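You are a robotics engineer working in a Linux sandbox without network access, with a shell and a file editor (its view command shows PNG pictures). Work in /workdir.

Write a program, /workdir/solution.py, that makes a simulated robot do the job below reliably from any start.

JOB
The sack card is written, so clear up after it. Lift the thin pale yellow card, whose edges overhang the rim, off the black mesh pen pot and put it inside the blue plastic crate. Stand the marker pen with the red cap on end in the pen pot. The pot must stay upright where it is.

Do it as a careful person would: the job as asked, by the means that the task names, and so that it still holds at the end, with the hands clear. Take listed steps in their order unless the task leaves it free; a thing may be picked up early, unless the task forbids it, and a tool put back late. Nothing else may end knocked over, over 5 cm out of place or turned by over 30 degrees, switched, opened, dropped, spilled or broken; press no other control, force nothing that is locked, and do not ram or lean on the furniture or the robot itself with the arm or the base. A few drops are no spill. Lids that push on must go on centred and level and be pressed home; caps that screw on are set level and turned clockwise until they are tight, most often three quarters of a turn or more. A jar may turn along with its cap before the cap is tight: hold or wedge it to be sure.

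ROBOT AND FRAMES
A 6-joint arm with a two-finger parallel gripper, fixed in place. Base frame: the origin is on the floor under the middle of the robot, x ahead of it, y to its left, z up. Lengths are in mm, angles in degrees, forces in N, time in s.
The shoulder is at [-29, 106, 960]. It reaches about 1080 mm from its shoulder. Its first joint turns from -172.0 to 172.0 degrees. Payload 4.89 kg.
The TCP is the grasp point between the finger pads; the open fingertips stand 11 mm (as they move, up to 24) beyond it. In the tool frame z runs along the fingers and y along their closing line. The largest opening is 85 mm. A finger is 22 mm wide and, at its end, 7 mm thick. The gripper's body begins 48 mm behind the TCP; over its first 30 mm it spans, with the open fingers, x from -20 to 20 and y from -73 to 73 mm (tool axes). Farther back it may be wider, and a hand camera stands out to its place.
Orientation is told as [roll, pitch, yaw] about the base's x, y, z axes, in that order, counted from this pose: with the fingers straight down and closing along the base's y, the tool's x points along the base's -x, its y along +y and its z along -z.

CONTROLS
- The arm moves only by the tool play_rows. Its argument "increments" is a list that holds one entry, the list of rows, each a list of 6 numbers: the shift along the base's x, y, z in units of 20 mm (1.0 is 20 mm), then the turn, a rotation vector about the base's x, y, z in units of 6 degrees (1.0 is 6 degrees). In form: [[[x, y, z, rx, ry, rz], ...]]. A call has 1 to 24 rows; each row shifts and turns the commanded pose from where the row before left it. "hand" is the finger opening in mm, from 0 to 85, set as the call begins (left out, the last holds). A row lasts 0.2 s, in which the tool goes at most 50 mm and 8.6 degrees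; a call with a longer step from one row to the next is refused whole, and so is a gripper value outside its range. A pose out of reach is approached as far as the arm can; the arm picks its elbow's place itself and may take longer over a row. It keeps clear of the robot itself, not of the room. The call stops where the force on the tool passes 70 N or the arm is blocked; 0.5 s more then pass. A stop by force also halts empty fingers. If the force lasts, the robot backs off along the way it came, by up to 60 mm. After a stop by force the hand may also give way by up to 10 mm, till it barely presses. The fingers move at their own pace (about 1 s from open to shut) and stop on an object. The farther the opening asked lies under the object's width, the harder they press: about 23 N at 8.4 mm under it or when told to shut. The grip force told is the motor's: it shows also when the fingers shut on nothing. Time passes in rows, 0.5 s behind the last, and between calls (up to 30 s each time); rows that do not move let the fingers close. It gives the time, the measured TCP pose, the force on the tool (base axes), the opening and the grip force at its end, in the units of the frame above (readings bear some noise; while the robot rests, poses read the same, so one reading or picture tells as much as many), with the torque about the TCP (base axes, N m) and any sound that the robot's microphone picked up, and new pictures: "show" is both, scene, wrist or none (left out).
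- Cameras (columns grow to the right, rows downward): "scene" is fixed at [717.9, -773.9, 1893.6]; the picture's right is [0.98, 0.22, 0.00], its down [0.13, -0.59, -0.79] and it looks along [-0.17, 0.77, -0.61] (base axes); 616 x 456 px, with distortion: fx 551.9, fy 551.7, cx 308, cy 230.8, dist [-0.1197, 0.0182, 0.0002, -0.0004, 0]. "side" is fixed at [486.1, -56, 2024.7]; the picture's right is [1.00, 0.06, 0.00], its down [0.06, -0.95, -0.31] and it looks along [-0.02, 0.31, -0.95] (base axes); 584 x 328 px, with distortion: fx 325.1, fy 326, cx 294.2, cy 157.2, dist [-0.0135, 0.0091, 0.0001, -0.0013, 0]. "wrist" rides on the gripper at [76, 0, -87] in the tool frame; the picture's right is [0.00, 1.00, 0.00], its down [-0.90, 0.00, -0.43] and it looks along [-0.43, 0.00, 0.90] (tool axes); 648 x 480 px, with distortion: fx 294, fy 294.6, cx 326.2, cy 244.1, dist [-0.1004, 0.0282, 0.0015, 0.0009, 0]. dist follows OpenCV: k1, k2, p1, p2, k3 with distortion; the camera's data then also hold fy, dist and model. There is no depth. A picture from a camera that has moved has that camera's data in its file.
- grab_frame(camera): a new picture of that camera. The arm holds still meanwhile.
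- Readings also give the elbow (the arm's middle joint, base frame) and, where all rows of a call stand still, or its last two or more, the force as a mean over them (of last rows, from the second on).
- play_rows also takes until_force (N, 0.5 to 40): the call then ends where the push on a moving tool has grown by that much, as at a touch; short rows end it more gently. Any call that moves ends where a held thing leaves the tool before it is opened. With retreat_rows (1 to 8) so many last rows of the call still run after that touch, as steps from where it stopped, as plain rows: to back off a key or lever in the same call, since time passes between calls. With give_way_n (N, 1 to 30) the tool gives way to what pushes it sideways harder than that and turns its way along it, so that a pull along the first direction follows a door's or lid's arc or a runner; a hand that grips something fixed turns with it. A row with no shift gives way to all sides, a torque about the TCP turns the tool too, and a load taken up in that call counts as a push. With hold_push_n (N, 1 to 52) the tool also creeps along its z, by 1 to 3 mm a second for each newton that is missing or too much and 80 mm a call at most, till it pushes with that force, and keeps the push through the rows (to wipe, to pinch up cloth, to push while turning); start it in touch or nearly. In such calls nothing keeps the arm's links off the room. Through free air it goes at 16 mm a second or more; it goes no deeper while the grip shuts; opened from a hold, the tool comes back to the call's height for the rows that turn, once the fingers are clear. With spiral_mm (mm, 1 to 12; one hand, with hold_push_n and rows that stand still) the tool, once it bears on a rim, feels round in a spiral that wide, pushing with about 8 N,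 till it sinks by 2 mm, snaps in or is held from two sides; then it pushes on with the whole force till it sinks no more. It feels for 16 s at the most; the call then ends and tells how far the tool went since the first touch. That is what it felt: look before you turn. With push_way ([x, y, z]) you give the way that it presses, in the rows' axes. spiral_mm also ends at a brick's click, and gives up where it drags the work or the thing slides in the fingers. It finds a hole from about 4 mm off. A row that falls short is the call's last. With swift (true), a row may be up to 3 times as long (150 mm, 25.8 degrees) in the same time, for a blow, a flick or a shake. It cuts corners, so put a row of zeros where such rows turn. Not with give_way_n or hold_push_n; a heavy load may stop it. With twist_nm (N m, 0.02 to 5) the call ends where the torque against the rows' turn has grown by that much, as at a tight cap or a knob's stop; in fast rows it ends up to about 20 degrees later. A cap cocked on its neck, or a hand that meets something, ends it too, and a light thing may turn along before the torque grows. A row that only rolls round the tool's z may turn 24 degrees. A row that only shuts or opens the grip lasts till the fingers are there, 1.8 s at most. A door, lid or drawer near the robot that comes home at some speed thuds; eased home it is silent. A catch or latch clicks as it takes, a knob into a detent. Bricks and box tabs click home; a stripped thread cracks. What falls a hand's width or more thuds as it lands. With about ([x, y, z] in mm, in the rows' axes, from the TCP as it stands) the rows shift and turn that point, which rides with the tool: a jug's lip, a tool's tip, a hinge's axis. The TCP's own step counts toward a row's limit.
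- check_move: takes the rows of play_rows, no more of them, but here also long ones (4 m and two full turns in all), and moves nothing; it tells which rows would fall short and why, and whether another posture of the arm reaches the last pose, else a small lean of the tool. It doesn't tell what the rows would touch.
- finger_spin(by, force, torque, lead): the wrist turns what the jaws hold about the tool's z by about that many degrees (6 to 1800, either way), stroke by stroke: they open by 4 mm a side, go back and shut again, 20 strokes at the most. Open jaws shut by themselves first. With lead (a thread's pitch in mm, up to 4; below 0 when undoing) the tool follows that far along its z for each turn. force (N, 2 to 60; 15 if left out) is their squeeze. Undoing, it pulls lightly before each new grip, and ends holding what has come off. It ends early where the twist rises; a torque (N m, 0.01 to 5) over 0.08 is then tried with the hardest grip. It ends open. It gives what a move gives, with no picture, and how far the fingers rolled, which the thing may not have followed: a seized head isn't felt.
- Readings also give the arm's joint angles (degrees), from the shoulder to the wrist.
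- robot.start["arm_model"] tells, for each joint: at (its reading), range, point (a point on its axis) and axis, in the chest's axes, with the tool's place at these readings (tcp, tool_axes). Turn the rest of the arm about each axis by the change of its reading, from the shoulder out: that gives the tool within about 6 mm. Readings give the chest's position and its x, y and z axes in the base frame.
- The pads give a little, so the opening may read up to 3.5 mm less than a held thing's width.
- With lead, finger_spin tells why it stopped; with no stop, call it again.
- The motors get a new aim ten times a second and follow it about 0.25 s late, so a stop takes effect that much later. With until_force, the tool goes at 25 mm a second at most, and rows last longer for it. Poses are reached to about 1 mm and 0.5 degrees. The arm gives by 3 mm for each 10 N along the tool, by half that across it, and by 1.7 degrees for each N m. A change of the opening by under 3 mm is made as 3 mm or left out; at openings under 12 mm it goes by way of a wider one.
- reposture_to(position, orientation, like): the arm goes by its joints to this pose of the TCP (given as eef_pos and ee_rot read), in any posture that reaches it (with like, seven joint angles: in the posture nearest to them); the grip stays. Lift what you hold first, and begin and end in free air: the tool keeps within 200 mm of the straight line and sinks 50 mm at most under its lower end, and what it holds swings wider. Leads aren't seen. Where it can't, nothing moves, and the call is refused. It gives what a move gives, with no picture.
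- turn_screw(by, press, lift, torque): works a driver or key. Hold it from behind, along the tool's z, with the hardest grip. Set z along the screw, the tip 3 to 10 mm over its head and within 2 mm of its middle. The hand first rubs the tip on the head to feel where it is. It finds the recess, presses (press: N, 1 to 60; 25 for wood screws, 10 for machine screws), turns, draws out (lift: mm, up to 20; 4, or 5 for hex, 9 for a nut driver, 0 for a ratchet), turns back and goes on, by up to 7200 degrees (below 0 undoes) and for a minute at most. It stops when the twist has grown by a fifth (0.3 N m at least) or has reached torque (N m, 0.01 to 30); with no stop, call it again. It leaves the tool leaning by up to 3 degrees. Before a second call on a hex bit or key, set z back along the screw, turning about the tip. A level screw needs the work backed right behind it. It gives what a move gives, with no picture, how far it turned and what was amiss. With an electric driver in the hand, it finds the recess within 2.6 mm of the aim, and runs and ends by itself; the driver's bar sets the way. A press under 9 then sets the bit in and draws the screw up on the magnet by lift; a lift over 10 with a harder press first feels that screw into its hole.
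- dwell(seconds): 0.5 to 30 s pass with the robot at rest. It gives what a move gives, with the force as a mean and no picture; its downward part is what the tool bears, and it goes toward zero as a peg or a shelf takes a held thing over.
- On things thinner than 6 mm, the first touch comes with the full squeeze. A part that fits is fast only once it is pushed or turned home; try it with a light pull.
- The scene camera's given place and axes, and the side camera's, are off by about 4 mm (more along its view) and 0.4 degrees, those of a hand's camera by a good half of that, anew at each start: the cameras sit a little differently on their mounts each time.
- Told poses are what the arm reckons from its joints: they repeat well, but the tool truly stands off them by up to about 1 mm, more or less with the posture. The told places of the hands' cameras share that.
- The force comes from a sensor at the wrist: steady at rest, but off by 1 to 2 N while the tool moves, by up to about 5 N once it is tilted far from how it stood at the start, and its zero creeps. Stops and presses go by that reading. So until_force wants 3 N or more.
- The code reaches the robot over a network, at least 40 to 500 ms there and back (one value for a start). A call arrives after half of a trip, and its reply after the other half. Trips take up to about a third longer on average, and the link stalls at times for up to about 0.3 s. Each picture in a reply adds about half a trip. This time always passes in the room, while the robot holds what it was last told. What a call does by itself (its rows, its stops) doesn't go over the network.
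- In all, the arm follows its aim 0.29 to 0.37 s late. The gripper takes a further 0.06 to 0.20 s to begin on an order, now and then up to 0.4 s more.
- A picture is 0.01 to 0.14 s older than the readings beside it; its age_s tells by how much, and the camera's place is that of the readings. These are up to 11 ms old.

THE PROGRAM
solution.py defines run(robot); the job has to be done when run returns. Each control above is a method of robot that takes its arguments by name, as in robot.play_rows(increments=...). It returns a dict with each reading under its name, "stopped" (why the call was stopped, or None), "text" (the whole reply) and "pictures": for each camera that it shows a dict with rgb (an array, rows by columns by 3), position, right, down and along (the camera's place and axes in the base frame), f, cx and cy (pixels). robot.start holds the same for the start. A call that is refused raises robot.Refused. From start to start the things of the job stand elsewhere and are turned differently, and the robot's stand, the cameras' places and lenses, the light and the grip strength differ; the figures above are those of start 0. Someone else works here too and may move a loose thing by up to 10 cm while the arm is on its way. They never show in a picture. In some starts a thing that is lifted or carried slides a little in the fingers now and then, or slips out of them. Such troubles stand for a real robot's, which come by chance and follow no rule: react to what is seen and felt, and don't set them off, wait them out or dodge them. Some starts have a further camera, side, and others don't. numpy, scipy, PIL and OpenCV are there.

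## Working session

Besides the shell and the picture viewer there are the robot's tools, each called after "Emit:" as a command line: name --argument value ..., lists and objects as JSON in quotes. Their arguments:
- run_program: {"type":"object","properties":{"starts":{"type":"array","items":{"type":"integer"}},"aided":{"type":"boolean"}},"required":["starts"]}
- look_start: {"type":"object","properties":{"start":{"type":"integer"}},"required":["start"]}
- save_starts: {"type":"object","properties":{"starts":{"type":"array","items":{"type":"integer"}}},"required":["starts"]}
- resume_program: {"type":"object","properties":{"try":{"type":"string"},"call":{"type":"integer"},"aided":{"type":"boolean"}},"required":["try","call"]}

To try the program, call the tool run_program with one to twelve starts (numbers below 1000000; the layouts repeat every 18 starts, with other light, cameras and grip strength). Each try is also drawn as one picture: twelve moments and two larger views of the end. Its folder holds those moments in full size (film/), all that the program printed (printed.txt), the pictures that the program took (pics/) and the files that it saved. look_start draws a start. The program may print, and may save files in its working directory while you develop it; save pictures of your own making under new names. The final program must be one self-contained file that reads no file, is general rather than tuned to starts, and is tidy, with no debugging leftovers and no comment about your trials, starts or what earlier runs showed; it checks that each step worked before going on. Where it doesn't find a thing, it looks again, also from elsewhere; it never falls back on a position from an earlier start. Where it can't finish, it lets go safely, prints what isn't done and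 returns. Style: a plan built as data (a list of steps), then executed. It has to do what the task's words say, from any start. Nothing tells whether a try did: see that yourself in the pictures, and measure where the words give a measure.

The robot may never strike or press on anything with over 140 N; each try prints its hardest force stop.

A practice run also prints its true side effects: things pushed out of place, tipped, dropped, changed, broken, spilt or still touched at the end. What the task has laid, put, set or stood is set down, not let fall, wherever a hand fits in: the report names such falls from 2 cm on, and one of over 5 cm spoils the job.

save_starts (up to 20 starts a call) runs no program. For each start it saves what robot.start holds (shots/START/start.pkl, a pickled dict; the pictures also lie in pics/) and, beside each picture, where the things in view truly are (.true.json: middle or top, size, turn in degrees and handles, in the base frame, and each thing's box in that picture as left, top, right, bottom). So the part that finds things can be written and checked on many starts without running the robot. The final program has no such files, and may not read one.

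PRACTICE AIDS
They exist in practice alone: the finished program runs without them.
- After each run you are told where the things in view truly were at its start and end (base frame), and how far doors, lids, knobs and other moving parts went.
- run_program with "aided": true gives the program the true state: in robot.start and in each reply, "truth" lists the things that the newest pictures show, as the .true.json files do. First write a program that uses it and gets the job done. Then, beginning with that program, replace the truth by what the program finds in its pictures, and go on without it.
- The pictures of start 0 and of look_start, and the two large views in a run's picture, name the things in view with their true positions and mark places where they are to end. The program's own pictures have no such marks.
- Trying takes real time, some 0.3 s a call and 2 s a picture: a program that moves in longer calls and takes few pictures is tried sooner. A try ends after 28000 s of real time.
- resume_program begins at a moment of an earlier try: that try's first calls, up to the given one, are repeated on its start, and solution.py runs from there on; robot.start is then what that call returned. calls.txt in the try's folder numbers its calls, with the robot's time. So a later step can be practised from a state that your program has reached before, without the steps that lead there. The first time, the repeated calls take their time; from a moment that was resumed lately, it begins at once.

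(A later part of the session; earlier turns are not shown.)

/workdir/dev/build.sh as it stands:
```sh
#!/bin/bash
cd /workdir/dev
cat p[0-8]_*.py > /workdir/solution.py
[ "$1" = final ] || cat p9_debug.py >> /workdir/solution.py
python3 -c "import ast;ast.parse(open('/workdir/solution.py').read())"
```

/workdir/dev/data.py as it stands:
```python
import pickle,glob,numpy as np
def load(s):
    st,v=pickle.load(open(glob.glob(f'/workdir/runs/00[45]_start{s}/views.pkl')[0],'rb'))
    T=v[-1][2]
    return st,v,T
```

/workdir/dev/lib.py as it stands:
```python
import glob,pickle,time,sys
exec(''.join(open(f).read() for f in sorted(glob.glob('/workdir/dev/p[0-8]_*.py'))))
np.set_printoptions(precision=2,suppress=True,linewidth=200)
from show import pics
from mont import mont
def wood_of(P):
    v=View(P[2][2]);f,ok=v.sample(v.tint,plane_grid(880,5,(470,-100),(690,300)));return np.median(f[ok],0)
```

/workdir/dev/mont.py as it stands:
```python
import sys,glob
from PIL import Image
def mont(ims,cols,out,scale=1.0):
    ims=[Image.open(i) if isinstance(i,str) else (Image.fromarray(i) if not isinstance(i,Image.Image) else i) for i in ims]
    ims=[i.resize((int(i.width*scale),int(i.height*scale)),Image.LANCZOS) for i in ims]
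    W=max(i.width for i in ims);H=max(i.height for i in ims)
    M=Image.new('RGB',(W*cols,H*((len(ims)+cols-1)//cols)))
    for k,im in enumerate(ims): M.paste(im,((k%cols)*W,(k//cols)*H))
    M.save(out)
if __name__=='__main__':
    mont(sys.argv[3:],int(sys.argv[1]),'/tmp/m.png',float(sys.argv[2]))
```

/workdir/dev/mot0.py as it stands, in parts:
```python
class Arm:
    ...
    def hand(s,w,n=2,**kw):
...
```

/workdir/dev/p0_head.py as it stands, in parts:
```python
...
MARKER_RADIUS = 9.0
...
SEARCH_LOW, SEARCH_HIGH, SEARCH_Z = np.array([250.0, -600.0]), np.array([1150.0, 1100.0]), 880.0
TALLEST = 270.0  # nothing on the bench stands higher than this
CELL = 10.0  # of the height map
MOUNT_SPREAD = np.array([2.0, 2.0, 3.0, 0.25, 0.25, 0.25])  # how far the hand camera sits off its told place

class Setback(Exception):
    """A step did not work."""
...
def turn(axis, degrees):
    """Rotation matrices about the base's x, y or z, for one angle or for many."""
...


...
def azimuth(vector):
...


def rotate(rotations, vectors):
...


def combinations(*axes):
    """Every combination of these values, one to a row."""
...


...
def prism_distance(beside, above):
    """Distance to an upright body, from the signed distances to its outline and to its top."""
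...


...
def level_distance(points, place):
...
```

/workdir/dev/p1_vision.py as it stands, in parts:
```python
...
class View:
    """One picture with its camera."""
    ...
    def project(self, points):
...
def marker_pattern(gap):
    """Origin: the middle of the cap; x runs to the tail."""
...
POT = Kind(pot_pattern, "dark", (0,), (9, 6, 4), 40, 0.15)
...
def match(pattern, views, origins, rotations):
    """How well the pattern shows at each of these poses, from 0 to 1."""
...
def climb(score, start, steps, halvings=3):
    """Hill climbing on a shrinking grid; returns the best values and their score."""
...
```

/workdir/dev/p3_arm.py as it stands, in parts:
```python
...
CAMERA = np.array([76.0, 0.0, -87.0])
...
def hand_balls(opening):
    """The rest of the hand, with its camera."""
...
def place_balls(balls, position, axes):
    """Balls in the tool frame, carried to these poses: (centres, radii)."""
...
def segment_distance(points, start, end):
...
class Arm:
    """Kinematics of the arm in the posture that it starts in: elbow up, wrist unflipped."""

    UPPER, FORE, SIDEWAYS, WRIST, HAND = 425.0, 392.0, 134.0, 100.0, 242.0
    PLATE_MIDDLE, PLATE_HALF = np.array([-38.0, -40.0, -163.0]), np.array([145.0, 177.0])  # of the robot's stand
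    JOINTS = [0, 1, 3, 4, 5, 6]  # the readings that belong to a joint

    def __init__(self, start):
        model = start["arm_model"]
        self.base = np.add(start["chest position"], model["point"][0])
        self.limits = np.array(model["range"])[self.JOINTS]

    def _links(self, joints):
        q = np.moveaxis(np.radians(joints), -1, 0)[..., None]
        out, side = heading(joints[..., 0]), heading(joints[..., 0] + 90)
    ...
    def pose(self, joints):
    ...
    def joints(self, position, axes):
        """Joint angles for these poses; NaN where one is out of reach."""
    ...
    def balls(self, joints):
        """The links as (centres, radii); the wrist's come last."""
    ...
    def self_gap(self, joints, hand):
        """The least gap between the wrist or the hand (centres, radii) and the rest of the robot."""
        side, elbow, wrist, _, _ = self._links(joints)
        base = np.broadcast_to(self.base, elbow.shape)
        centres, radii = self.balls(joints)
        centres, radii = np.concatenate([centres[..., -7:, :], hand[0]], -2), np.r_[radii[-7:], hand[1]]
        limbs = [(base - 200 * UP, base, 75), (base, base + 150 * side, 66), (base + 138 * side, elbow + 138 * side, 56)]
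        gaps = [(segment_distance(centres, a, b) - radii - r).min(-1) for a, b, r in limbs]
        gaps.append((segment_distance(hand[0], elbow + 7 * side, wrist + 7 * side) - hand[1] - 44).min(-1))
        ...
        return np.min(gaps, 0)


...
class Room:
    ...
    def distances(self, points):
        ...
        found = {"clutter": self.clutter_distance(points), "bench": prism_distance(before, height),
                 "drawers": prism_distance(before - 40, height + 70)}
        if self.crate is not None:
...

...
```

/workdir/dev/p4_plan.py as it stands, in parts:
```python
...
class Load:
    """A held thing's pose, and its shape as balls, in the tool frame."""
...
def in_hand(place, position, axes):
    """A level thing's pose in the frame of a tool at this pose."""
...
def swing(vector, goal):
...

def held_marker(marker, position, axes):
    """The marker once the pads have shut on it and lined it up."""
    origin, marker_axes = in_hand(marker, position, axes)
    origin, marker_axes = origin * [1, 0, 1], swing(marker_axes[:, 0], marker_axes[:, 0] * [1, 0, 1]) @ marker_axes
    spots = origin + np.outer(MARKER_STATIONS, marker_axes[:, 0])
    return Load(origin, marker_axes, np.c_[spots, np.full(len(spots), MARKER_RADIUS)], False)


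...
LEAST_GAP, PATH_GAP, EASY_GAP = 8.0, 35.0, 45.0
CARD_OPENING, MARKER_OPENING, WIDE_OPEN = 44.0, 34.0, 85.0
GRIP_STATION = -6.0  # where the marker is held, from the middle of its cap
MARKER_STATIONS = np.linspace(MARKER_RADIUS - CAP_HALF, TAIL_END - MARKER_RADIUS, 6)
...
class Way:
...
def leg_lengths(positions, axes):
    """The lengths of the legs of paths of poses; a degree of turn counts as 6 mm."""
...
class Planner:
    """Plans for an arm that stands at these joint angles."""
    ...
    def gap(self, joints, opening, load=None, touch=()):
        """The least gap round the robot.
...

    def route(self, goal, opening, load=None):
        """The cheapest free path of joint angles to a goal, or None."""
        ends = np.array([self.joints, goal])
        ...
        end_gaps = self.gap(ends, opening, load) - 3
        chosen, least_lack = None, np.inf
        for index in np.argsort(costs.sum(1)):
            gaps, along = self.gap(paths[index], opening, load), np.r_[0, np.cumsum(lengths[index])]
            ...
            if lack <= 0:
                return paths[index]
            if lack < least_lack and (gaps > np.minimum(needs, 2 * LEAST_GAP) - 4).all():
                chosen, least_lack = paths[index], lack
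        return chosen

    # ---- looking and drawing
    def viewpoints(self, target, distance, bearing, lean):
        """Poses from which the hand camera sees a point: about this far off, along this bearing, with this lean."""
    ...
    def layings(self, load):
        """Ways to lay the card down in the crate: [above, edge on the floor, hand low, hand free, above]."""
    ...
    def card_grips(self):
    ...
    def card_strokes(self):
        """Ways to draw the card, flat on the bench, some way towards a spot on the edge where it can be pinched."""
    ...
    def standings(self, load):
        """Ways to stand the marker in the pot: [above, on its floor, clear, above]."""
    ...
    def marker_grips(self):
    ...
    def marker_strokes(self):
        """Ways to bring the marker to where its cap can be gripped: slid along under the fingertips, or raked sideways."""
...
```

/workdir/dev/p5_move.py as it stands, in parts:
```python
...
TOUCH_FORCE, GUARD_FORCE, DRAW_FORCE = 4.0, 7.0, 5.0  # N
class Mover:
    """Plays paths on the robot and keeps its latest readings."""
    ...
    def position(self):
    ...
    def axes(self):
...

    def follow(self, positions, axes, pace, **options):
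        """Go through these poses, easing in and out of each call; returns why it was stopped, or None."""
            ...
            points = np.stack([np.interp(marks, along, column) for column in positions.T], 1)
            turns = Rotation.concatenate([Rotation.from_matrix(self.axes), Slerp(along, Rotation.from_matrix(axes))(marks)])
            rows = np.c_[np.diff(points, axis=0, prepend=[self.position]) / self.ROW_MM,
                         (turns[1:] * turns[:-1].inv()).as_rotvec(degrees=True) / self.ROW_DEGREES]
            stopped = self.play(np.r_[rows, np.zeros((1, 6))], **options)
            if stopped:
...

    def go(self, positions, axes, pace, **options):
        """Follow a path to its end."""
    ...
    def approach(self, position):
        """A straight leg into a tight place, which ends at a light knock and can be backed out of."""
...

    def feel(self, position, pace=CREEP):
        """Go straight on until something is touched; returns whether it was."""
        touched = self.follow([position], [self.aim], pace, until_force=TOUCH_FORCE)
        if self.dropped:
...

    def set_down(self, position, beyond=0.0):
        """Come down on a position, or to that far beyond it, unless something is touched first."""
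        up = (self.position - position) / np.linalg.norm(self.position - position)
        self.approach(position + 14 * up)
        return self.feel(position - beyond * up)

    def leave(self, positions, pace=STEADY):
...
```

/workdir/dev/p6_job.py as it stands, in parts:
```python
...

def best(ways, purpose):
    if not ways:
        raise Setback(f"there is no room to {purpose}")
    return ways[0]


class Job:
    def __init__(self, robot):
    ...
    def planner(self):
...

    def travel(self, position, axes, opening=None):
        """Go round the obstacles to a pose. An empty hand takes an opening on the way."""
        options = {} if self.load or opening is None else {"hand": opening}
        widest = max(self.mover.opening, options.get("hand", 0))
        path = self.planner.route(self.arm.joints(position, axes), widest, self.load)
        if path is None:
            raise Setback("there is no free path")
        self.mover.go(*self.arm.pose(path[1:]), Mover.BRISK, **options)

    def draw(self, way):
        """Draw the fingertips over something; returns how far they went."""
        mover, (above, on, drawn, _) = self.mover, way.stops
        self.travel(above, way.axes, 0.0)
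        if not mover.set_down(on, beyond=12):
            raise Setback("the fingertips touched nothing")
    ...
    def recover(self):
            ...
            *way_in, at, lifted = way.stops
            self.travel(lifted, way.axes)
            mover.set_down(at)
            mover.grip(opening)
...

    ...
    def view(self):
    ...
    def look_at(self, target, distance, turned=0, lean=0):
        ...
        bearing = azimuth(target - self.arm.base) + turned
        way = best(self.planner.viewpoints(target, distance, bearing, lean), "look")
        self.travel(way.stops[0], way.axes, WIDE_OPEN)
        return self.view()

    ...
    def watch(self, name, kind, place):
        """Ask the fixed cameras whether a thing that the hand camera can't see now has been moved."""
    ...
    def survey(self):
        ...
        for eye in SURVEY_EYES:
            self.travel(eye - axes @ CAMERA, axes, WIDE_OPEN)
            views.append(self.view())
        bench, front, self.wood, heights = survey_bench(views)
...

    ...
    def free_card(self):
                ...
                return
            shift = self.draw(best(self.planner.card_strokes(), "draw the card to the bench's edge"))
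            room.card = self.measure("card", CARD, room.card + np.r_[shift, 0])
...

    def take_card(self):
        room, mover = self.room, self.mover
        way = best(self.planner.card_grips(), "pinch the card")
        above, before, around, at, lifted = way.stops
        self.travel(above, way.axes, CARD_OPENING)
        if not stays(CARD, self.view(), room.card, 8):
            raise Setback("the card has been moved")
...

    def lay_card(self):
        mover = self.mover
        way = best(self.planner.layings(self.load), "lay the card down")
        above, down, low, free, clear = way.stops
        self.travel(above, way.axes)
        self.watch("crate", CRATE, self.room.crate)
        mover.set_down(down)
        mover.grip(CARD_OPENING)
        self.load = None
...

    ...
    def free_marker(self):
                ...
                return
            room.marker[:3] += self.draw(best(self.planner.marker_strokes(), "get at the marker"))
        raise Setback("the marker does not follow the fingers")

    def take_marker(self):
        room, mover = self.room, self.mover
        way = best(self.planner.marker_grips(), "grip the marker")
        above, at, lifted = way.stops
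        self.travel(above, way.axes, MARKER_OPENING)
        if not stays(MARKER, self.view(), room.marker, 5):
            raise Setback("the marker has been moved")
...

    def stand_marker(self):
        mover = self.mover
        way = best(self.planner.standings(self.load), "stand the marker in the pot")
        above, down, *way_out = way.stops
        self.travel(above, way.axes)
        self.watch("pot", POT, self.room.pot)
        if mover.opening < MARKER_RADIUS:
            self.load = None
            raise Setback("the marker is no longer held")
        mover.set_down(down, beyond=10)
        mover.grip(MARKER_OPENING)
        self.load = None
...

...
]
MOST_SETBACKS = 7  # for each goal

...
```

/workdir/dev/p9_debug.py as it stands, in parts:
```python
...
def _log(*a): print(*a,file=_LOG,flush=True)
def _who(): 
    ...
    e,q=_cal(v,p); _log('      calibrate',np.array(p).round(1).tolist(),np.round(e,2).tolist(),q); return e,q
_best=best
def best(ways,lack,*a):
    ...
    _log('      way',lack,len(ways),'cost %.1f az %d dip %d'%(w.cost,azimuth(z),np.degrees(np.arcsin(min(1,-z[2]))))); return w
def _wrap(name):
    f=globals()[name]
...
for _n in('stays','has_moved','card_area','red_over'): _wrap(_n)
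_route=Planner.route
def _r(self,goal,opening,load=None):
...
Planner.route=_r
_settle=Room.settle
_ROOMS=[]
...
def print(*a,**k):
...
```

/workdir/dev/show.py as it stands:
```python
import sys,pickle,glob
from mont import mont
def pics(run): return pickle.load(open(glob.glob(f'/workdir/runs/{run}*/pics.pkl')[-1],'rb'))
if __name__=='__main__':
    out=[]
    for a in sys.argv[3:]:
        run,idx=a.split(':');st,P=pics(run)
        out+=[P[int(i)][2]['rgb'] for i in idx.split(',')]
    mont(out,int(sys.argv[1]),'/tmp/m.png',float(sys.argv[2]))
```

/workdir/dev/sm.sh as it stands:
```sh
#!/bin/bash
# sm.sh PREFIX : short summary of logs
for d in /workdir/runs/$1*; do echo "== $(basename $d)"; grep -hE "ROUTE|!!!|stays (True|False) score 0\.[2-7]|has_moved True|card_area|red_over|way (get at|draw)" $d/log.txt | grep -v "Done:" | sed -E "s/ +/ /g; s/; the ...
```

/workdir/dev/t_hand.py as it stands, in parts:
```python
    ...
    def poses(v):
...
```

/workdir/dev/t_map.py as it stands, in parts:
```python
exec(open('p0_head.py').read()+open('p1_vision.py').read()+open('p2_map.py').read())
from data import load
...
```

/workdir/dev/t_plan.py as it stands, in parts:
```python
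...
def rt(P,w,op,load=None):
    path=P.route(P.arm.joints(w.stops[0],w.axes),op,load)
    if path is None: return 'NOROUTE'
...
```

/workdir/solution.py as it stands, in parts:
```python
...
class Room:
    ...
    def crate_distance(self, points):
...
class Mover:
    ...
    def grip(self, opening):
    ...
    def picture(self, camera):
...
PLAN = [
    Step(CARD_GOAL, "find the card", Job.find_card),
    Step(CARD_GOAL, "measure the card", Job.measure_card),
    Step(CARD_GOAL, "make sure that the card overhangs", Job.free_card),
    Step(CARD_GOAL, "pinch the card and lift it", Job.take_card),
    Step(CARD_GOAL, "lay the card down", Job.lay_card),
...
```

View /tmp/m.png

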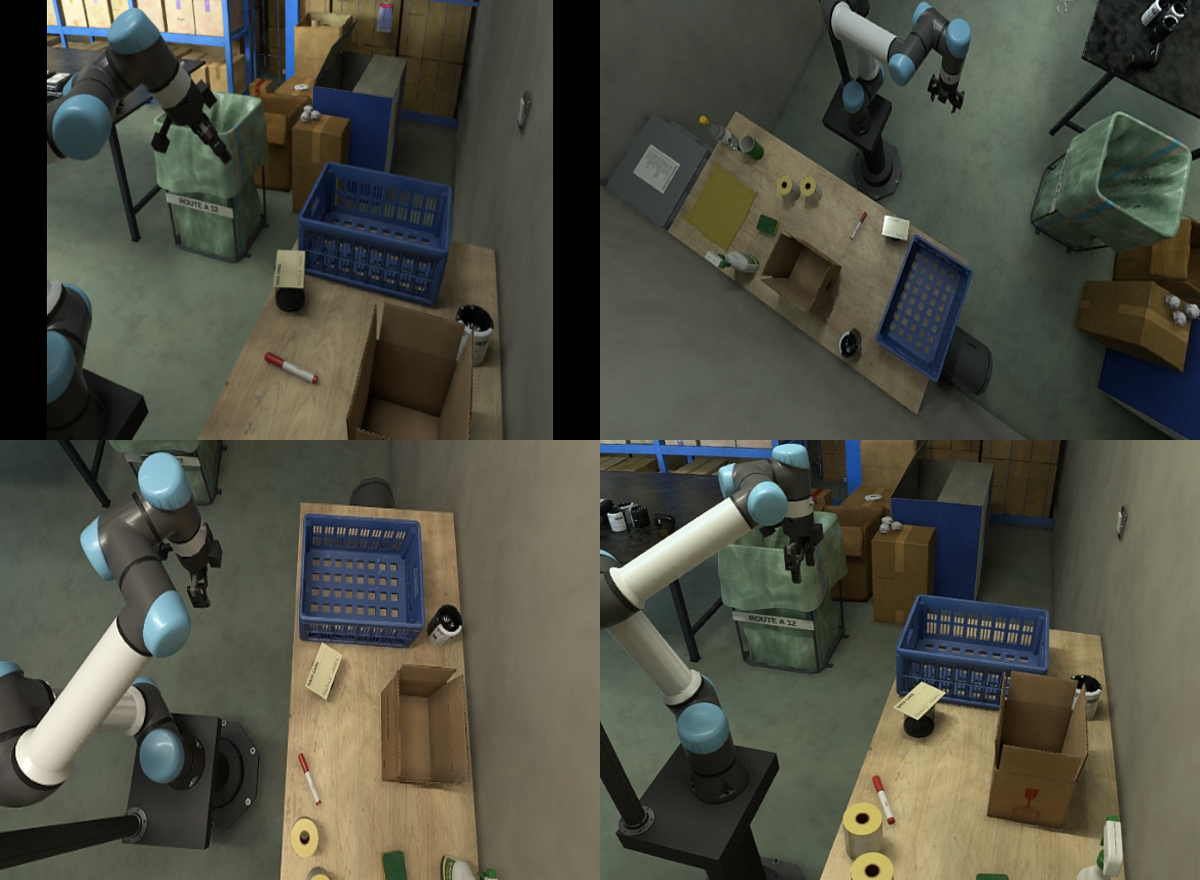

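```bash
cd /workdir/dev; python3 - <<'E'
from lib import *
def ray(v,px):
    g=optimize.least_squares(lambda a:v.project((v.position+1000*(v.axes[2]+a[0]*v.axes[0]+a[1]*v.axes[1]))[None])[0]-px,[0,0]).x
    return v.axes[2]+g[0]*v.axes[0]+g[1]*v.axes[1]
def at(v,px,z): r=ray(v,np.array(px,float)); return v.position+r*(z-v.position[2])/r[2]
st=pickle.load(open('../shots/0/start.pkl','rb'));print(st['arm_model']['point'][0],st['chest position'])
sd,sc=View(st['pictures']['side'],False),View(st['pictures']['scene'],False)
print(at(sd,(135*584/600,385*328/440),797),at(sc,(37*616/600,382*456/440),797))
print('back edge',at(sd,(454*584/600,73*328/440),880),at(sd,(300*584/600,64*328/440),880))
ims=[]
for s in (0,1,3,6,9,12):
    st=pickle.load(open(f'../shots/{s}/start.pkl','rb'));print(s,st['arm_model']['point'][0],list(st['pictures']))
    v=View(st['pictures'].get('side',st['pictures']['scene']),False);im=v.rgb.astype(np.uint8).copy()
    for z in range(800,1900,60):
        p=v.project(np.array([[-70,-165,z]]))[0];cv2.circle(im,(int(p[0]),int(p[1])),2,(255,0,0),-1)
    ims.append(cv2.resize(im,(480,300)))
mont(ims,3,'/tmp/m.png',1)
E
```

```text
[60.0, 0.0, 0.0] [-0.0, -0.1, 960.0]
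[ -80.94 -173.82  797.  ] [ -89.16 -161.56  797.  ]
back edge [1046.97  795.87  880.  ] [425.17 788.68 880.  ]
0 [60.0, 0.0, 0.0] ['scene', 'wrist', 'side']
1 [60.0, 0.0, 0.0] ['scene', 'wrist', 'side']
3 [60.0, 0.0, 0.0] ['scene', 'wrist', 'side']
6 [60.0, 0.0, 0.0] ['scene', 'wrist', 'side']
9 [60.0, 0.0, 0.0] ['scene', 'wrist', 'side']
12 [60.0, 0.0, 0.0] ['scene', 'wrist', 'side']
```

View /tmp/m.png

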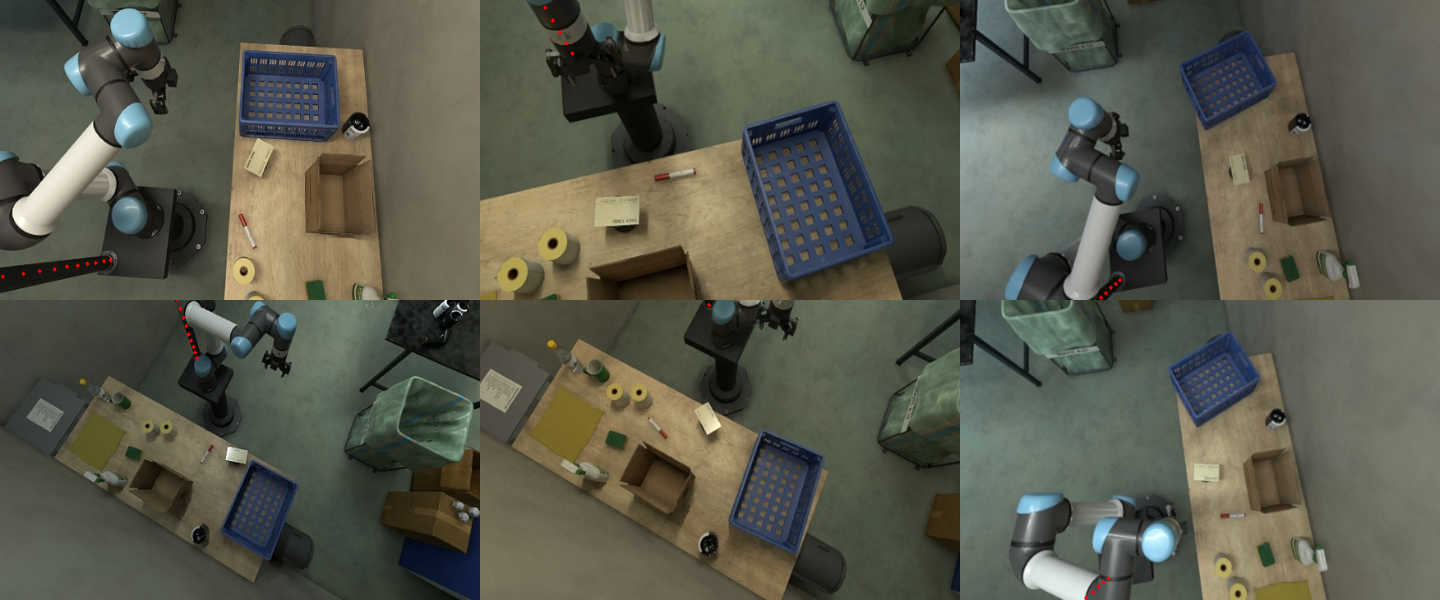

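```bash
cd /workdir/dev; mkdir -p old2; cp p*.py old2/; python3 - <<'E'
def sub(f,*pairs):
    s=open(f).read()
    for a,b in pairs:
        assert s.count(a)==1,(f,a,s.count(a))
        s=s.replace(a,b)
    open(f,'w').write(s)
sub('p0_head.py',("TALLEST = 270.0  # nothing on the bench stands higher than this\n","TALLEST = 270.0  # nothing on the bench stands higher than this\nBENCH_DEPTH = 620.0  # from its front edge to the wall\n"))
sub('p3_arm.py',
("np.array([145.0, 177.0])  # of the robot's stand\n","np.array([145.0, 177.0])  # of the robot's stand\n    MAST, MAST_RADIUS = np.array([-140.0, -167.0, 0.0]), 22.0  # the post on that plate\n"),
('''        """The least gap between the wrist or the hand (centres, radii) and the rest of the robot."""''','''        """The least gap between parts of the robot, with the hand given as (centres, radii)."""'''),
('''        centres, radii = self.balls(joints)
        centres, radii = np.concatenate([centres[..., -7:, :], hand[0]], -2), np.r_[radii[-7:], hand[1]]
''','''        centres, radii = self.balls(joints)
        mast = (level_distance(centres, self.base + self.MAST) - radii).min(-1) - self.MAST_RADIUS
        centres, radii = np.concatenate([centres[..., -7:, :], hand[0]], -2), np.r_[radii[-7:], hand[1]]
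'''),
("        gaps = [(segment_distance(centres, a, b) - radii - r).min(-1) for a, b, r in limbs]","        gaps = [mast] + [(segment_distance(centres, a, b) - radii - r).min(-1) for a, b, r in limbs]"),
('''                 "drawers": prism_distance(before - 40, height + 70)}''','''                 "drawers": prism_distance(before - 40, height + 70), "wall": before + BENCH_DEPTH}'''))
sub('p4_plan.py',
('''def held_marker(marker, position, axes):
    """The marker once the pads have shut on it and lined it up."""
    origin, marker_axes = in_hand(marker, position, axes)
    origin, marker_axes = origin * [1, 0, 1], swing(marker_axes[:, 0], marker_axes[:, 0] * [1, 0, 1]) @ marker_axes
    spots = origin + np.outer(MARKER_STATIONS, marker_axes[:, 0])
    return Load(origin, marker_axes, np.c_[spots, np.full(len(spots), MARKER_RADIUS)], False)
''','''def marker_load(origin, marker_axes):
    spots = origin + np.outer(MARKER_STATIONS, marker_axes[:, 0])
    return Load(origin, marker_axes, np.c_[spots, np.full(len(spots), MARKER_RADIUS)], False)


def held_marker(marker, position, axes):
    """The marker once the pads have shut on it and lined it up."""
    origin, marker_axes = in_hand(marker, position, axes)
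    return marker_load(origin * [1, 0, 1], swing(marker_axes[:, 0], marker_axes[:, 0] * [1, 0, 1]) @ marker_axes)


def seen_marker(load, view, position, axes):
    """The held marker as a view shows it; it may have pivoted on the pads, or slid along."""
    pivot = load.origin + GRIP_STATION * load.axes[:, 0]

    def shifted(changes):
        turns = turn("y", changes[:, 0])
        return pivot + rotate(turns, load.origin - pivot + changes[:, 1:] * load.axes[:, 0]), turns @ load.axes

    def score(changes):
        origins, turns = shifted(changes)
        fit = sum(match(marker_pattern(gap), [view], position + origins @ axes.T, axes @ turns) for gap in (3.5, 1.5)) / 2
        return fit - (np.abs(changes) / [1000, 500]).sum(1)

    changes = combinations(np.arange(-60, 61, 1.5), np.arange(-20, 21, 2))
    change, fit = climb(score, changes[score(changes).argmax()], np.ones(2), halvings=1)
    return marker_load(*(part[0] for part in shifted(change[None]))) if fit > 0.4 else load
'''),
('''    def route(self, goal, opening, load=None):
        """The cheapest free path of joint angles to a goal, or None."""''','''    def routes(self, goal, opening, load=None):
        """Free paths of joint angles to a goal, the cheapest first; tight ones come last."""'''),
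("        chosen, least_lack = None, np.inf\n","        tight = []\n"),
('''                return paths[index]
            if lack < least_lack and (gaps > np.minimum(needs, 2 * LEAST_GAP) - 4).all():
                chosen, least_lack = paths[index], lack
        return chosen
''','''                yield paths[index]
            elif (gaps > np.minimum(needs, 2 * LEAST_GAP) - 4).all():
                tight.append((lack, index))
        yield from (paths[index] for _, index in sorted(tight))
'''))
sub('p5_move.py',
('''    def follow(self, positions, axes, pace, **options):''','''    def rows(self, positions, axes):
        """The rows that lead from the present pose through these poses."""
        turns = Rotation.from_matrix(np.concatenate([[self.axes], axes]))
        return np.c_[np.diff(positions, axis=0, prepend=[self.position]) / self.ROW_MM,
                     (turns[1:] * turns[:-1].inv()).as_rotvec(degrees=True) / self.ROW_DEGREES]

    def can_follow(self, positions, axes):
        return "would fall short" not in self.robot.check_move(increments=[self.rows(positions, axes).tolist()])["text"]

    def follow(self, positions, axes, pace, **options):'''),
('''            turns = Rotation.concatenate([Rotation.from_matrix(self.axes), Slerp(along, Rotation.from_matrix(axes))(marks)])
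            rows = np.c_[np.diff(points, axis=0, prepend=[self.position]) / self.ROW_MM,
                         (turns[1:] * turns[:-1].inv()).as_rotvec(degrees=True) / self.ROW_DEGREES]
''','''            rows = self.rows(points, Slerp(along, Rotation.from_matrix(axes))(marks).as_matrix())
'''),
('''    def feel(self, position, pace=CREEP):
        """Go straight on until something is touched; returns whether it was."""
        touched = self.follow([position], [self.aim], pace, until_force=TOUCH_FORCE)''','''    def feel(self, position, pace=CREEP, force=TOUCH_FORCE):
        """Go straight on until something is touched; returns whether it was."""
        touched = self.follow([position], [self.aim], pace, until_force=force)'''),
('''    def set_down(self, position, beyond=0.0):
        """Come down on a position, or to that far beyond it, unless something is touched first."""
        up = (self.position - position) / np.linalg.norm(self.position - position)
        self.approach(position + 14 * up)
        return self.feel(position - beyond * up)
''','''    def set_down(self, position, early=14.0, beyond=0.0):
        """Come down on a position; returns whether something was touched, from that early to that far beyond it."""
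        up = (self.position - position) / np.linalg.norm(self.position - position)
        self.way_out.insert(0, self.position)
        touched = self.feel(position + 14 * up, self.STEADY, GUARD_FORCE) or self.feel(position - beyond * up)
        if (self.position - position) @ up > early:
            raise Setback("something is in the way")
        return touched
'''))
sub('p6_job.py',
('''

def best(ways, purpose):
    if not ways:
        raise Setback(f"there is no room to {purpose}")
    return ways[0]
''',''),
('''    def travel(self, position, axes, opening=None):
        """Go round the obstacles to a pose. An empty hand takes an opening on the way."""
        options = {} if self.load or opening is None else {"hand": opening}
        widest = max(self.mover.opening, options.get("hand", 0))
        path = self.planner.route(self.arm.joints(position, axes), widest, self.load)
        if path is None:
            raise Setback("there is no free path")
        self.mover.go(*self.arm.pose(path[1:]), Mover.BRISK, **options)

    def draw(self, way):
        """Draw the fingertips over something; returns how far they went."""
        mover, (above, on, drawn, _) = self.mover, way.stops
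        self.travel(above, way.axes, 0.0)
        if not mover.set_down(on, beyond=12):''','''    def set_out(self, ways, purpose, **options):
        """Go round the obstacles to the start of the best way that the robot can follow; returns that way."""
        mover, widest = self.mover, max(self.mover.opening, options.get("hand", 0))
        for way in ways[:12]:
            paths = self.planner.routes(self.arm.joints(way.stops[0], way.axes), widest, self.load)
            for path in itertools.islice(paths, 3):
                positions, axes = self.arm.pose(path[5::5])
                if mover.can_follow(np.r_[positions, way.stops], np.r_[axes, [way.axes] * len(way.stops)]):
                    mover.go(*self.arm.pose(path[1:]), Mover.BRISK, **options)
                    return way
        raise Setback(f"there is no room to {purpose}")

    def draw(self, ways, purpose):
        """Draw the fingertips over something; returns how far they went."""
        mover, way = self.mover, self.set_out(ways, purpose, hand=0.0)
        above, on, drawn, _ = way.stops
        if not mover.set_down(on, early=25, beyond=12):'''),
('''            self.travel(lifted, way.axes)
            mover.set_down(at)''','''            self.set_out([replace(way, stops=np.array([lifted, at]))], "put it back")
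            mover.set_down(at, early=40)'''),
('''        way = best(self.planner.viewpoints(target, distance, bearing, lean), "look")
        self.travel(way.stops[0], way.axes, WIDE_OPEN)
''','''        self.set_out(self.planner.viewpoints(target, distance, bearing, lean), "look", hand=WIDE_OPEN)
'''),
("            self.travel(eye - axes @ CAMERA, axes, WIDE_OPEN)\n",'''            self.set_out([Way(0, np.array([eye - axes @ CAMERA]), axes)], "look", hand=WIDE_OPEN)\n'''),
('''self.draw(best(self.planner.card_strokes(), "draw the card to the bench's edge"))''','''self.draw(self.planner.card_strokes(), "draw the card to the bench's edge")'''),
('''        way = best(self.planner.card_grips(), "pinch the card")
        above, before, around, at, lifted = way.stops
        self.travel(above, way.axes, CARD_OPENING)
''','''        way = self.set_out(self.planner.card_grips(), "pinch the card", hand=CARD_OPENING)
        _, before, around, at, lifted = way.stops
'''),
('''        way = best(self.planner.layings(self.load), "lay the card down")
        above, down, low, free, clear = way.stops
        self.travel(above, way.axes)
''','''        _, down, low, free, clear = self.set_out(self.planner.layings(self.load), "lay the card down").stops
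'''),
("        mover.set_down(down)\n","        mover.set_down(down, early=50, beyond=12)\n"),
('''self.draw(best(self.planner.marker_strokes(), "get at the marker"))''','''self.draw(self.planner.marker_strokes(), "get at the marker")'''),
('''        way = best(self.planner.marker_grips(), "grip the marker")
        above, at, lifted = way.stops
        self.travel(above, way.axes, MARKER_OPENING)
''','''        way = self.set_out(self.planner.marker_grips(), "grip the marker", hand=MARKER_OPENING)
        _, at, lifted = way.stops
'''),
('''        way = best(self.planner.standings(self.load), "stand the marker in the pot")
        above, down, *way_out = way.stops
        self.travel(above, way.axes)
        self.watch("pot", POT, self.room.pot)
        if mover.opening < MARKER_RADIUS:
            self.load = None
            raise Setback("the marker is no longer held")
        mover.set_down(down, beyond=10)
''','''        for _ in range(4):
            _, down, *way_out = self.set_out(self.planner.standings(self.load), "stand the marker in the pot").stops
            if mover.opening < MARKER_RADIUS:
                self.load = None
                raise Setback("the marker is no longer held")
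            planned, self.load = self.load, seen_marker(self.load, self.view(), mover.position, mover.axes)
            if np.linalg.norm(planned.balls[-1] - self.load.balls[-1]) < 10:
                break
        else:
            raise Setback("the marker keeps shifting in the fingers")
        self.watch("pot", POT, self.room.pot)
        mover.set_down(down, early=25, beyond=15)
'''),
("MOST_SETBACKS = 7","MOST_SETBACKS = 12"))
s=open('p9_debug.py').read()
a=s.index("_best=best");b=s.index("def _wrap")
s=s[:a]+'''_so=Job.set_out
def _set_out(self,ways,purpose,**k):
    w=_so(self,ways,purpose,**k); z=w.axes[:,2]
    i=[j for j,x in enumerate(ways) if x is w][0]
    if purpose!='look' or i: _log('      way',purpose,'#%d of %d'%(i,len(ways)),'cost %.1f az %d dip %d'%(w.cost,azimuth(z),np.degrees(np.arcsin(min(1,-z[2])))))
    return w
Job.set_out=_set_out
_cf=Mover.can_follow
def _can(self,p,a):
    r=_cf(self,p,a)
    if not r: _log('      REFUSED',_who(),self.robot.check_move(increments=[self.rows(p,a).tolist()])['text'][:200])
    return r
Mover.can_follow=_can
_sm=seen_marker
def seen_marker(load,view,position,axes):
    n=_sm(load,view,position,axes); mid=lambda l:l.origin+44.5*l.axes[:,0]
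    t=(_T['marker pen'][:3]-position)@axes if 'marker pen' in _T else None
    _log('      SEEN planned',mid(load),'seen',mid(n) if n is not load else None,'true',t); _HELD.append((len(_PICS)-1,load)); _pk.dump([(i,vars(l)) for i,l in _HELD],open('held.pkl','wb')); return n
_HELD=[]
'''+s[b:]
a=s.index("_route=Planner.route");b=s.index("_settle=")
s=s[:a]+'''_route=Planner.routes
def _r(self,goal,opening,load=None):
    for path in _route(self,goal,opening,load):
        p,a=self.arm.pose(path); g=self.gap(path,opening,load); L=leg_lengths(p,a).sum()
        if g.min()<min(25,g[0]-1,g[-1]-1) or g.min()<10 or L>1200: _log('      ROUTE',_who(),'len %d zmax %d gap %d at %d ends %d %d'%(L,p[:,2].max(),g.min(),g.argmin(),g[0],g[-1]))
        yield path
Planner.routes=_r
'''+s[b:]
open('p9_debug.py','w').write(s)
s=open('t_plan.py').read()
s=s.replace("path=P.route(P.arm.joints(w.stops[0],w.axes),op,load)","path=next(P.routes(P.arm.joints(w.stops[0],w.axes),op,load),None)")
open('t_plan.py','w').write(s)
E
sed -i 's/ROUTE|!!!/ROUTE|REFUSED|SEEN|#[1-9]|!!!/' sm.sh; sed -i 's/\\\/travel:/\\\/set_out:/' sm.sh lg.sh; ./build.sh
python3 - <<'E'
from lib import *
st=pickle.load(open('../shots/6/start.pkl','rb'));A=Arm(st)
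for q in ([33.0,-23.7,100.4,105.2,73.5,-14.9],[29.6,-22.6,99.8,103.1,69.9,-26.1],[41.5,-17,90.7,94.7,80.1,-6.9]):
    q=np.array(q);print(A.self_gap(q,place_balls(hand_balls(85),*A.pose(q))))
for s in range(18):
    st=pickle.load(open(f'../shots/{s}/start.pkl','rb'));q=np.array(st['joint angles'])[Arm.JOINTS];print(s,round(A.self_gap(q,place_balls(hand_balls(85),*A.pose(q)))),end='; ')
E
```

```text
-11.96731547676481
0.3501049749954177
10.8041157071968
0 6; 1 98; 2 70; 3 20; 4 14; 5 71; 6 86; 7 76; 8 100; 9 10; 10 18; 11 70; 12 100; 13 8; 14 97; 15 100; 16 41; 17 103; 
```

```bash
cd /workdir/dev; sed -i 's/np.array(\[-140.0, -167.0, 0.0\]), 22.0/np.array([-140.0, -167.0, 0.0]), 8.0/' p3_arm.py; ./build.sh; timeout 570 python3 t_plan.py | paste - - | sed 's/  */ /g'
```

```text
0 PINCH c10.6 az-5 dip18 g35 s10 (len580 out580 z1133 g37) LAY 257 c6.3 az-43 dip66 g34 s30 slope73 (len648 out226 z1236 g38) 	 GRIP c1.9 az-59 dip69 g47 s28 STAND 75 c1.3 az96 dip20 g45 s19 (len599 out599 z1090 g33) 10.4
1 PINCH c10.5 az-24 dip18 g42 s13 (len537 out537 z1133 g43) LAY 513 c6.7 az22 dip72 g28 s33 slope80 (len739 out428 z1209 g54) 	 GRIP c2.0 az88 dip69 g44 s35 STAND 114 c1.6 az-42 dip20 g45 s26 (len619 out619 z1081 g33) 12.4
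2 PINCH c11.1 az-66 dip6 g24 s18 (len1098 out1098 z1133 g21) LAY 65 c7.1 az-16 dip71 g27 s8 slope80 (len493 out444 z1141 g29) 	 GRIP c6.1 az-158 dip89 g37 s68 STAND 68 c5.0 az12 dip8 g24 s20 (len525 out525 z1144 g32) 8.2
3 PINCH c9.3 az12 dip11 g41 s19 (len726 out726 z1209 g69) LAY 236 c6.2 az91 dip70 g37 s27 slope73 (len613 out323 z1225 g85) 	 GRIP STROKE 8 c5.6 az-9 dip70 g18 s42 [-75. 12. 0.] 10.8
4 PINCH c11.3 az84 dip18 g45 s11 (len483 out483 z1209 g85) LAY 164 c7.5 az-19 dip67 g31 s12 slope80 (len1295 out1210 z1319 g50) 	 GRIP c2.8 az20 dip69 g47 s21 STAND 121 c2.0 az-12 dip20 g45 s31 (len972 out972 z1159 g33) 12.8
5 PINCH c9.2 az-24 dip18 g39 s26 (len873 out873 z1154 g47) LAY 1347 c5.4 az-2 dip72 g35 s25 slope73 (len495 out312 z1130 g14) 	 GRIP c3.2 az94 dip49 g36 s40 STAND 60 c1.7 az-12 dip40 g35 s37 (len737 out737 z1103 g32) 14.0
6 PINCH c9.9 az24 dip6 g42 s21 (len737 out737 z1174 g44) LAY 38 c7.3 az106 dip64 g28 s20 slope64 (len667 out280 z1128 g35) 	 GRIP c2.1 az-6 dip70 g47 s23 STAND 95 c1.4 az119 dip20 g45 s16 (len654 out654 z1098 g33) 11.1
7 PINCH c8.1 az119 dip6 g39 s30 (len1035 out1035 z1135 g46) LAY 225 c5.6 az109 dip72 g33 s23 slope80 (len544 out417 z1281 g36) 	 GRIP c1.8 az-82 dip69 g42 s40 STAND 118 c1.4 az102 dip20 g45 s17 (len611 out611 z1156 g33) 9.8
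8 PINCH c10.4 az-5 dip11 g37 s17 (len807 out807 z1197 g50) LAY 578 c6.8 az76 dip72 g32 s26 slope73 (len658 out265 z1195 g54) 	 GRIP c7.0 az160 dip77 g18 s59 STAND 84 c2.3 az6 dip10 g33 s20 (len577 out577 z1088 g32) 12.9
9 PINCH c8.2 az138 dip6 g32 s37 (len969 out969 z1189 g41) LAY 443 c5.4 az155 dip70 g35 s22 slope73 (len519 out420 z1176 g42) 	 GRIP c5.2 az-105 dip80 g22 s67 STAND 97 c2.5 az84 dip9 g31 s13 (len640 out640 z1107 g24) 9.7
10 PINCH c9.0 az0 dip18 g37 s20 (len600 out600 z1133 g46) LAY 1812 c5.4 az88 dip72 g39 s46 slope73 (len622 out192 z1268 g41) 	 GRIP c5.9 az31 dip80 g22 s40 STAND 69 c2.9 az0 dip9 g31 s17 (len1003 out1003 z1143 g19) 13.4
11 PINCH c15.3 az24 dip18 g28 s11 (len660 out660 z1133 g73) LAY 3 c10.6 az6 dip63 g10 s19 slope65 (len697 out623 z1128 g28) 	 GRIP c3.2 az-96 dip69 g47 s40 STAND 83 c2.9 az-18 dip20 g27 s19 (len771 out771 z1122 g27) 7.5
12 PINCH c8.9 az96 dip6 g35 s15 (len524 out524 z1196 g73) LAY 175 c6.2 az-21 dip66 g35 s14 slope73 (len1372 out1344 z1206 g36) 	 GRIP c2.7 az-5 dip69 g47 s36 STAND 91 c1.4 az96 dip20 g45 s19 (len725 out725 z1206 g31) 8.1
13 PINCH c12.9 az-5 dip11 g19 s20 (len801 out801 z1149 g7) LAY 122 c7.2 az-19 dip64 g30 s19 slope65 (len550 out467 z1128 g-1) 	 GRIP STROKE 10 c4.2 az0 dip89 g50 s51 [40. -4. 0.] 8.4
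14 PINCH c12.7 az108 dip6 g33 s12 (len538 out538 z1216 g33) LAY 15 c9.4 az-1 dip67 g20 s4 slope80 (len1398 out1306 z1267 g35) 	 GRIP c3.2 az126 dip80 g47 s66 STAND 84 c2.5 az24 dip9 g31 s23 (len705 out705 z1126 g33) 8.3
15 PINCH c8.7 az144 dip18 g35 s49 (len499 out499 z1137 g37) LAY 362 c5.0 az112 dip69 g35 s40 slope72 (len564 out316 z1181 g36) 	 GRIP c2.3 az64 dip69 g47 s42 STAND 109 c1.8 az-24 dip20 g42 s17 (len745 out745 z1107 g32) 13.1
16 PINCH c8.8 az114 dip11 g31 s27 (len1065 out1065 z1138 g35) LAY 564 c5.4 az177 dip79 g36 s19 slope80 (len512 out357 z1187 g47) 	 GRIP c4.7 az-98 dip80 g25 s58 STAND 66 c2.6 az6 dip9 g31 s22 (len729 out729 z1101 g33) 9.3
17 PINCH c10.1 az-59 dip18 g30 s16 (len1048 out1048 z1239 g30) LAY 1368 c5.5 az63 dip72 g38 s32 slope73 (len1183 out942 z1130 g33) 	 GRIP c7.3 az-156 dip90 g27 s41 STAND 45 c5.0 az12 dip8 g24 s18 (len571 out571 z1091 g32) 12.3
```

```bash
cd /workdir/dev; cat > exp6.py <<'E'

# let the card (or the marker) fall at a random point of its carry, to practise the recovery
WHAT='card'
_go=Mover.go; _left=[1]; _ji=Job.__init__; _J=[]
def _init(self,robot): _ji(self,robot); _J.append(self)
Job.__init__=_init
def _g(self,positions,axes,pace,**k):
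    job=_J[0]; load=job.load
    if load and _left[0] and len(positions)>20 and load.for_crate==(WHAT=='card'):
        _left[0]-=1
        c=positions+axes@load.balls[:,:3].mean(0); w=np.r_[0,leg_lengths(positions,axes)]
        w=w*(level_distance(c,job.room.pot)>45)*((job.room.crate_distance(c)>-10)|(WHAT!='card')); w[:2]=0; w[-3:]=0
        i=np.random.default_rng(int(abs(job.mover.robot.start['pictures']['scene']['position'][0])*10)).choice(len(w),p=w/w.sum())
        _go(self,positions[:i],axes[:i],pace); self.follow(positions[i:i+3],axes[i:i+3],pace,hand=60.0)
        self.grip(60); self.picture('wrist'); self.picture('scene'); self.reply['stopped']='the held thing left the tool'
        raise Setback('TEST DROP at %s'%c[i])
    _go(self,positions,axes,pace,**k)
Mover.go=_g
if WHAT=='card': PLAN=PLAN[:6]
E
./build.sh; cat exp6.py >> ../solution.py
```

```text
(no output)
```

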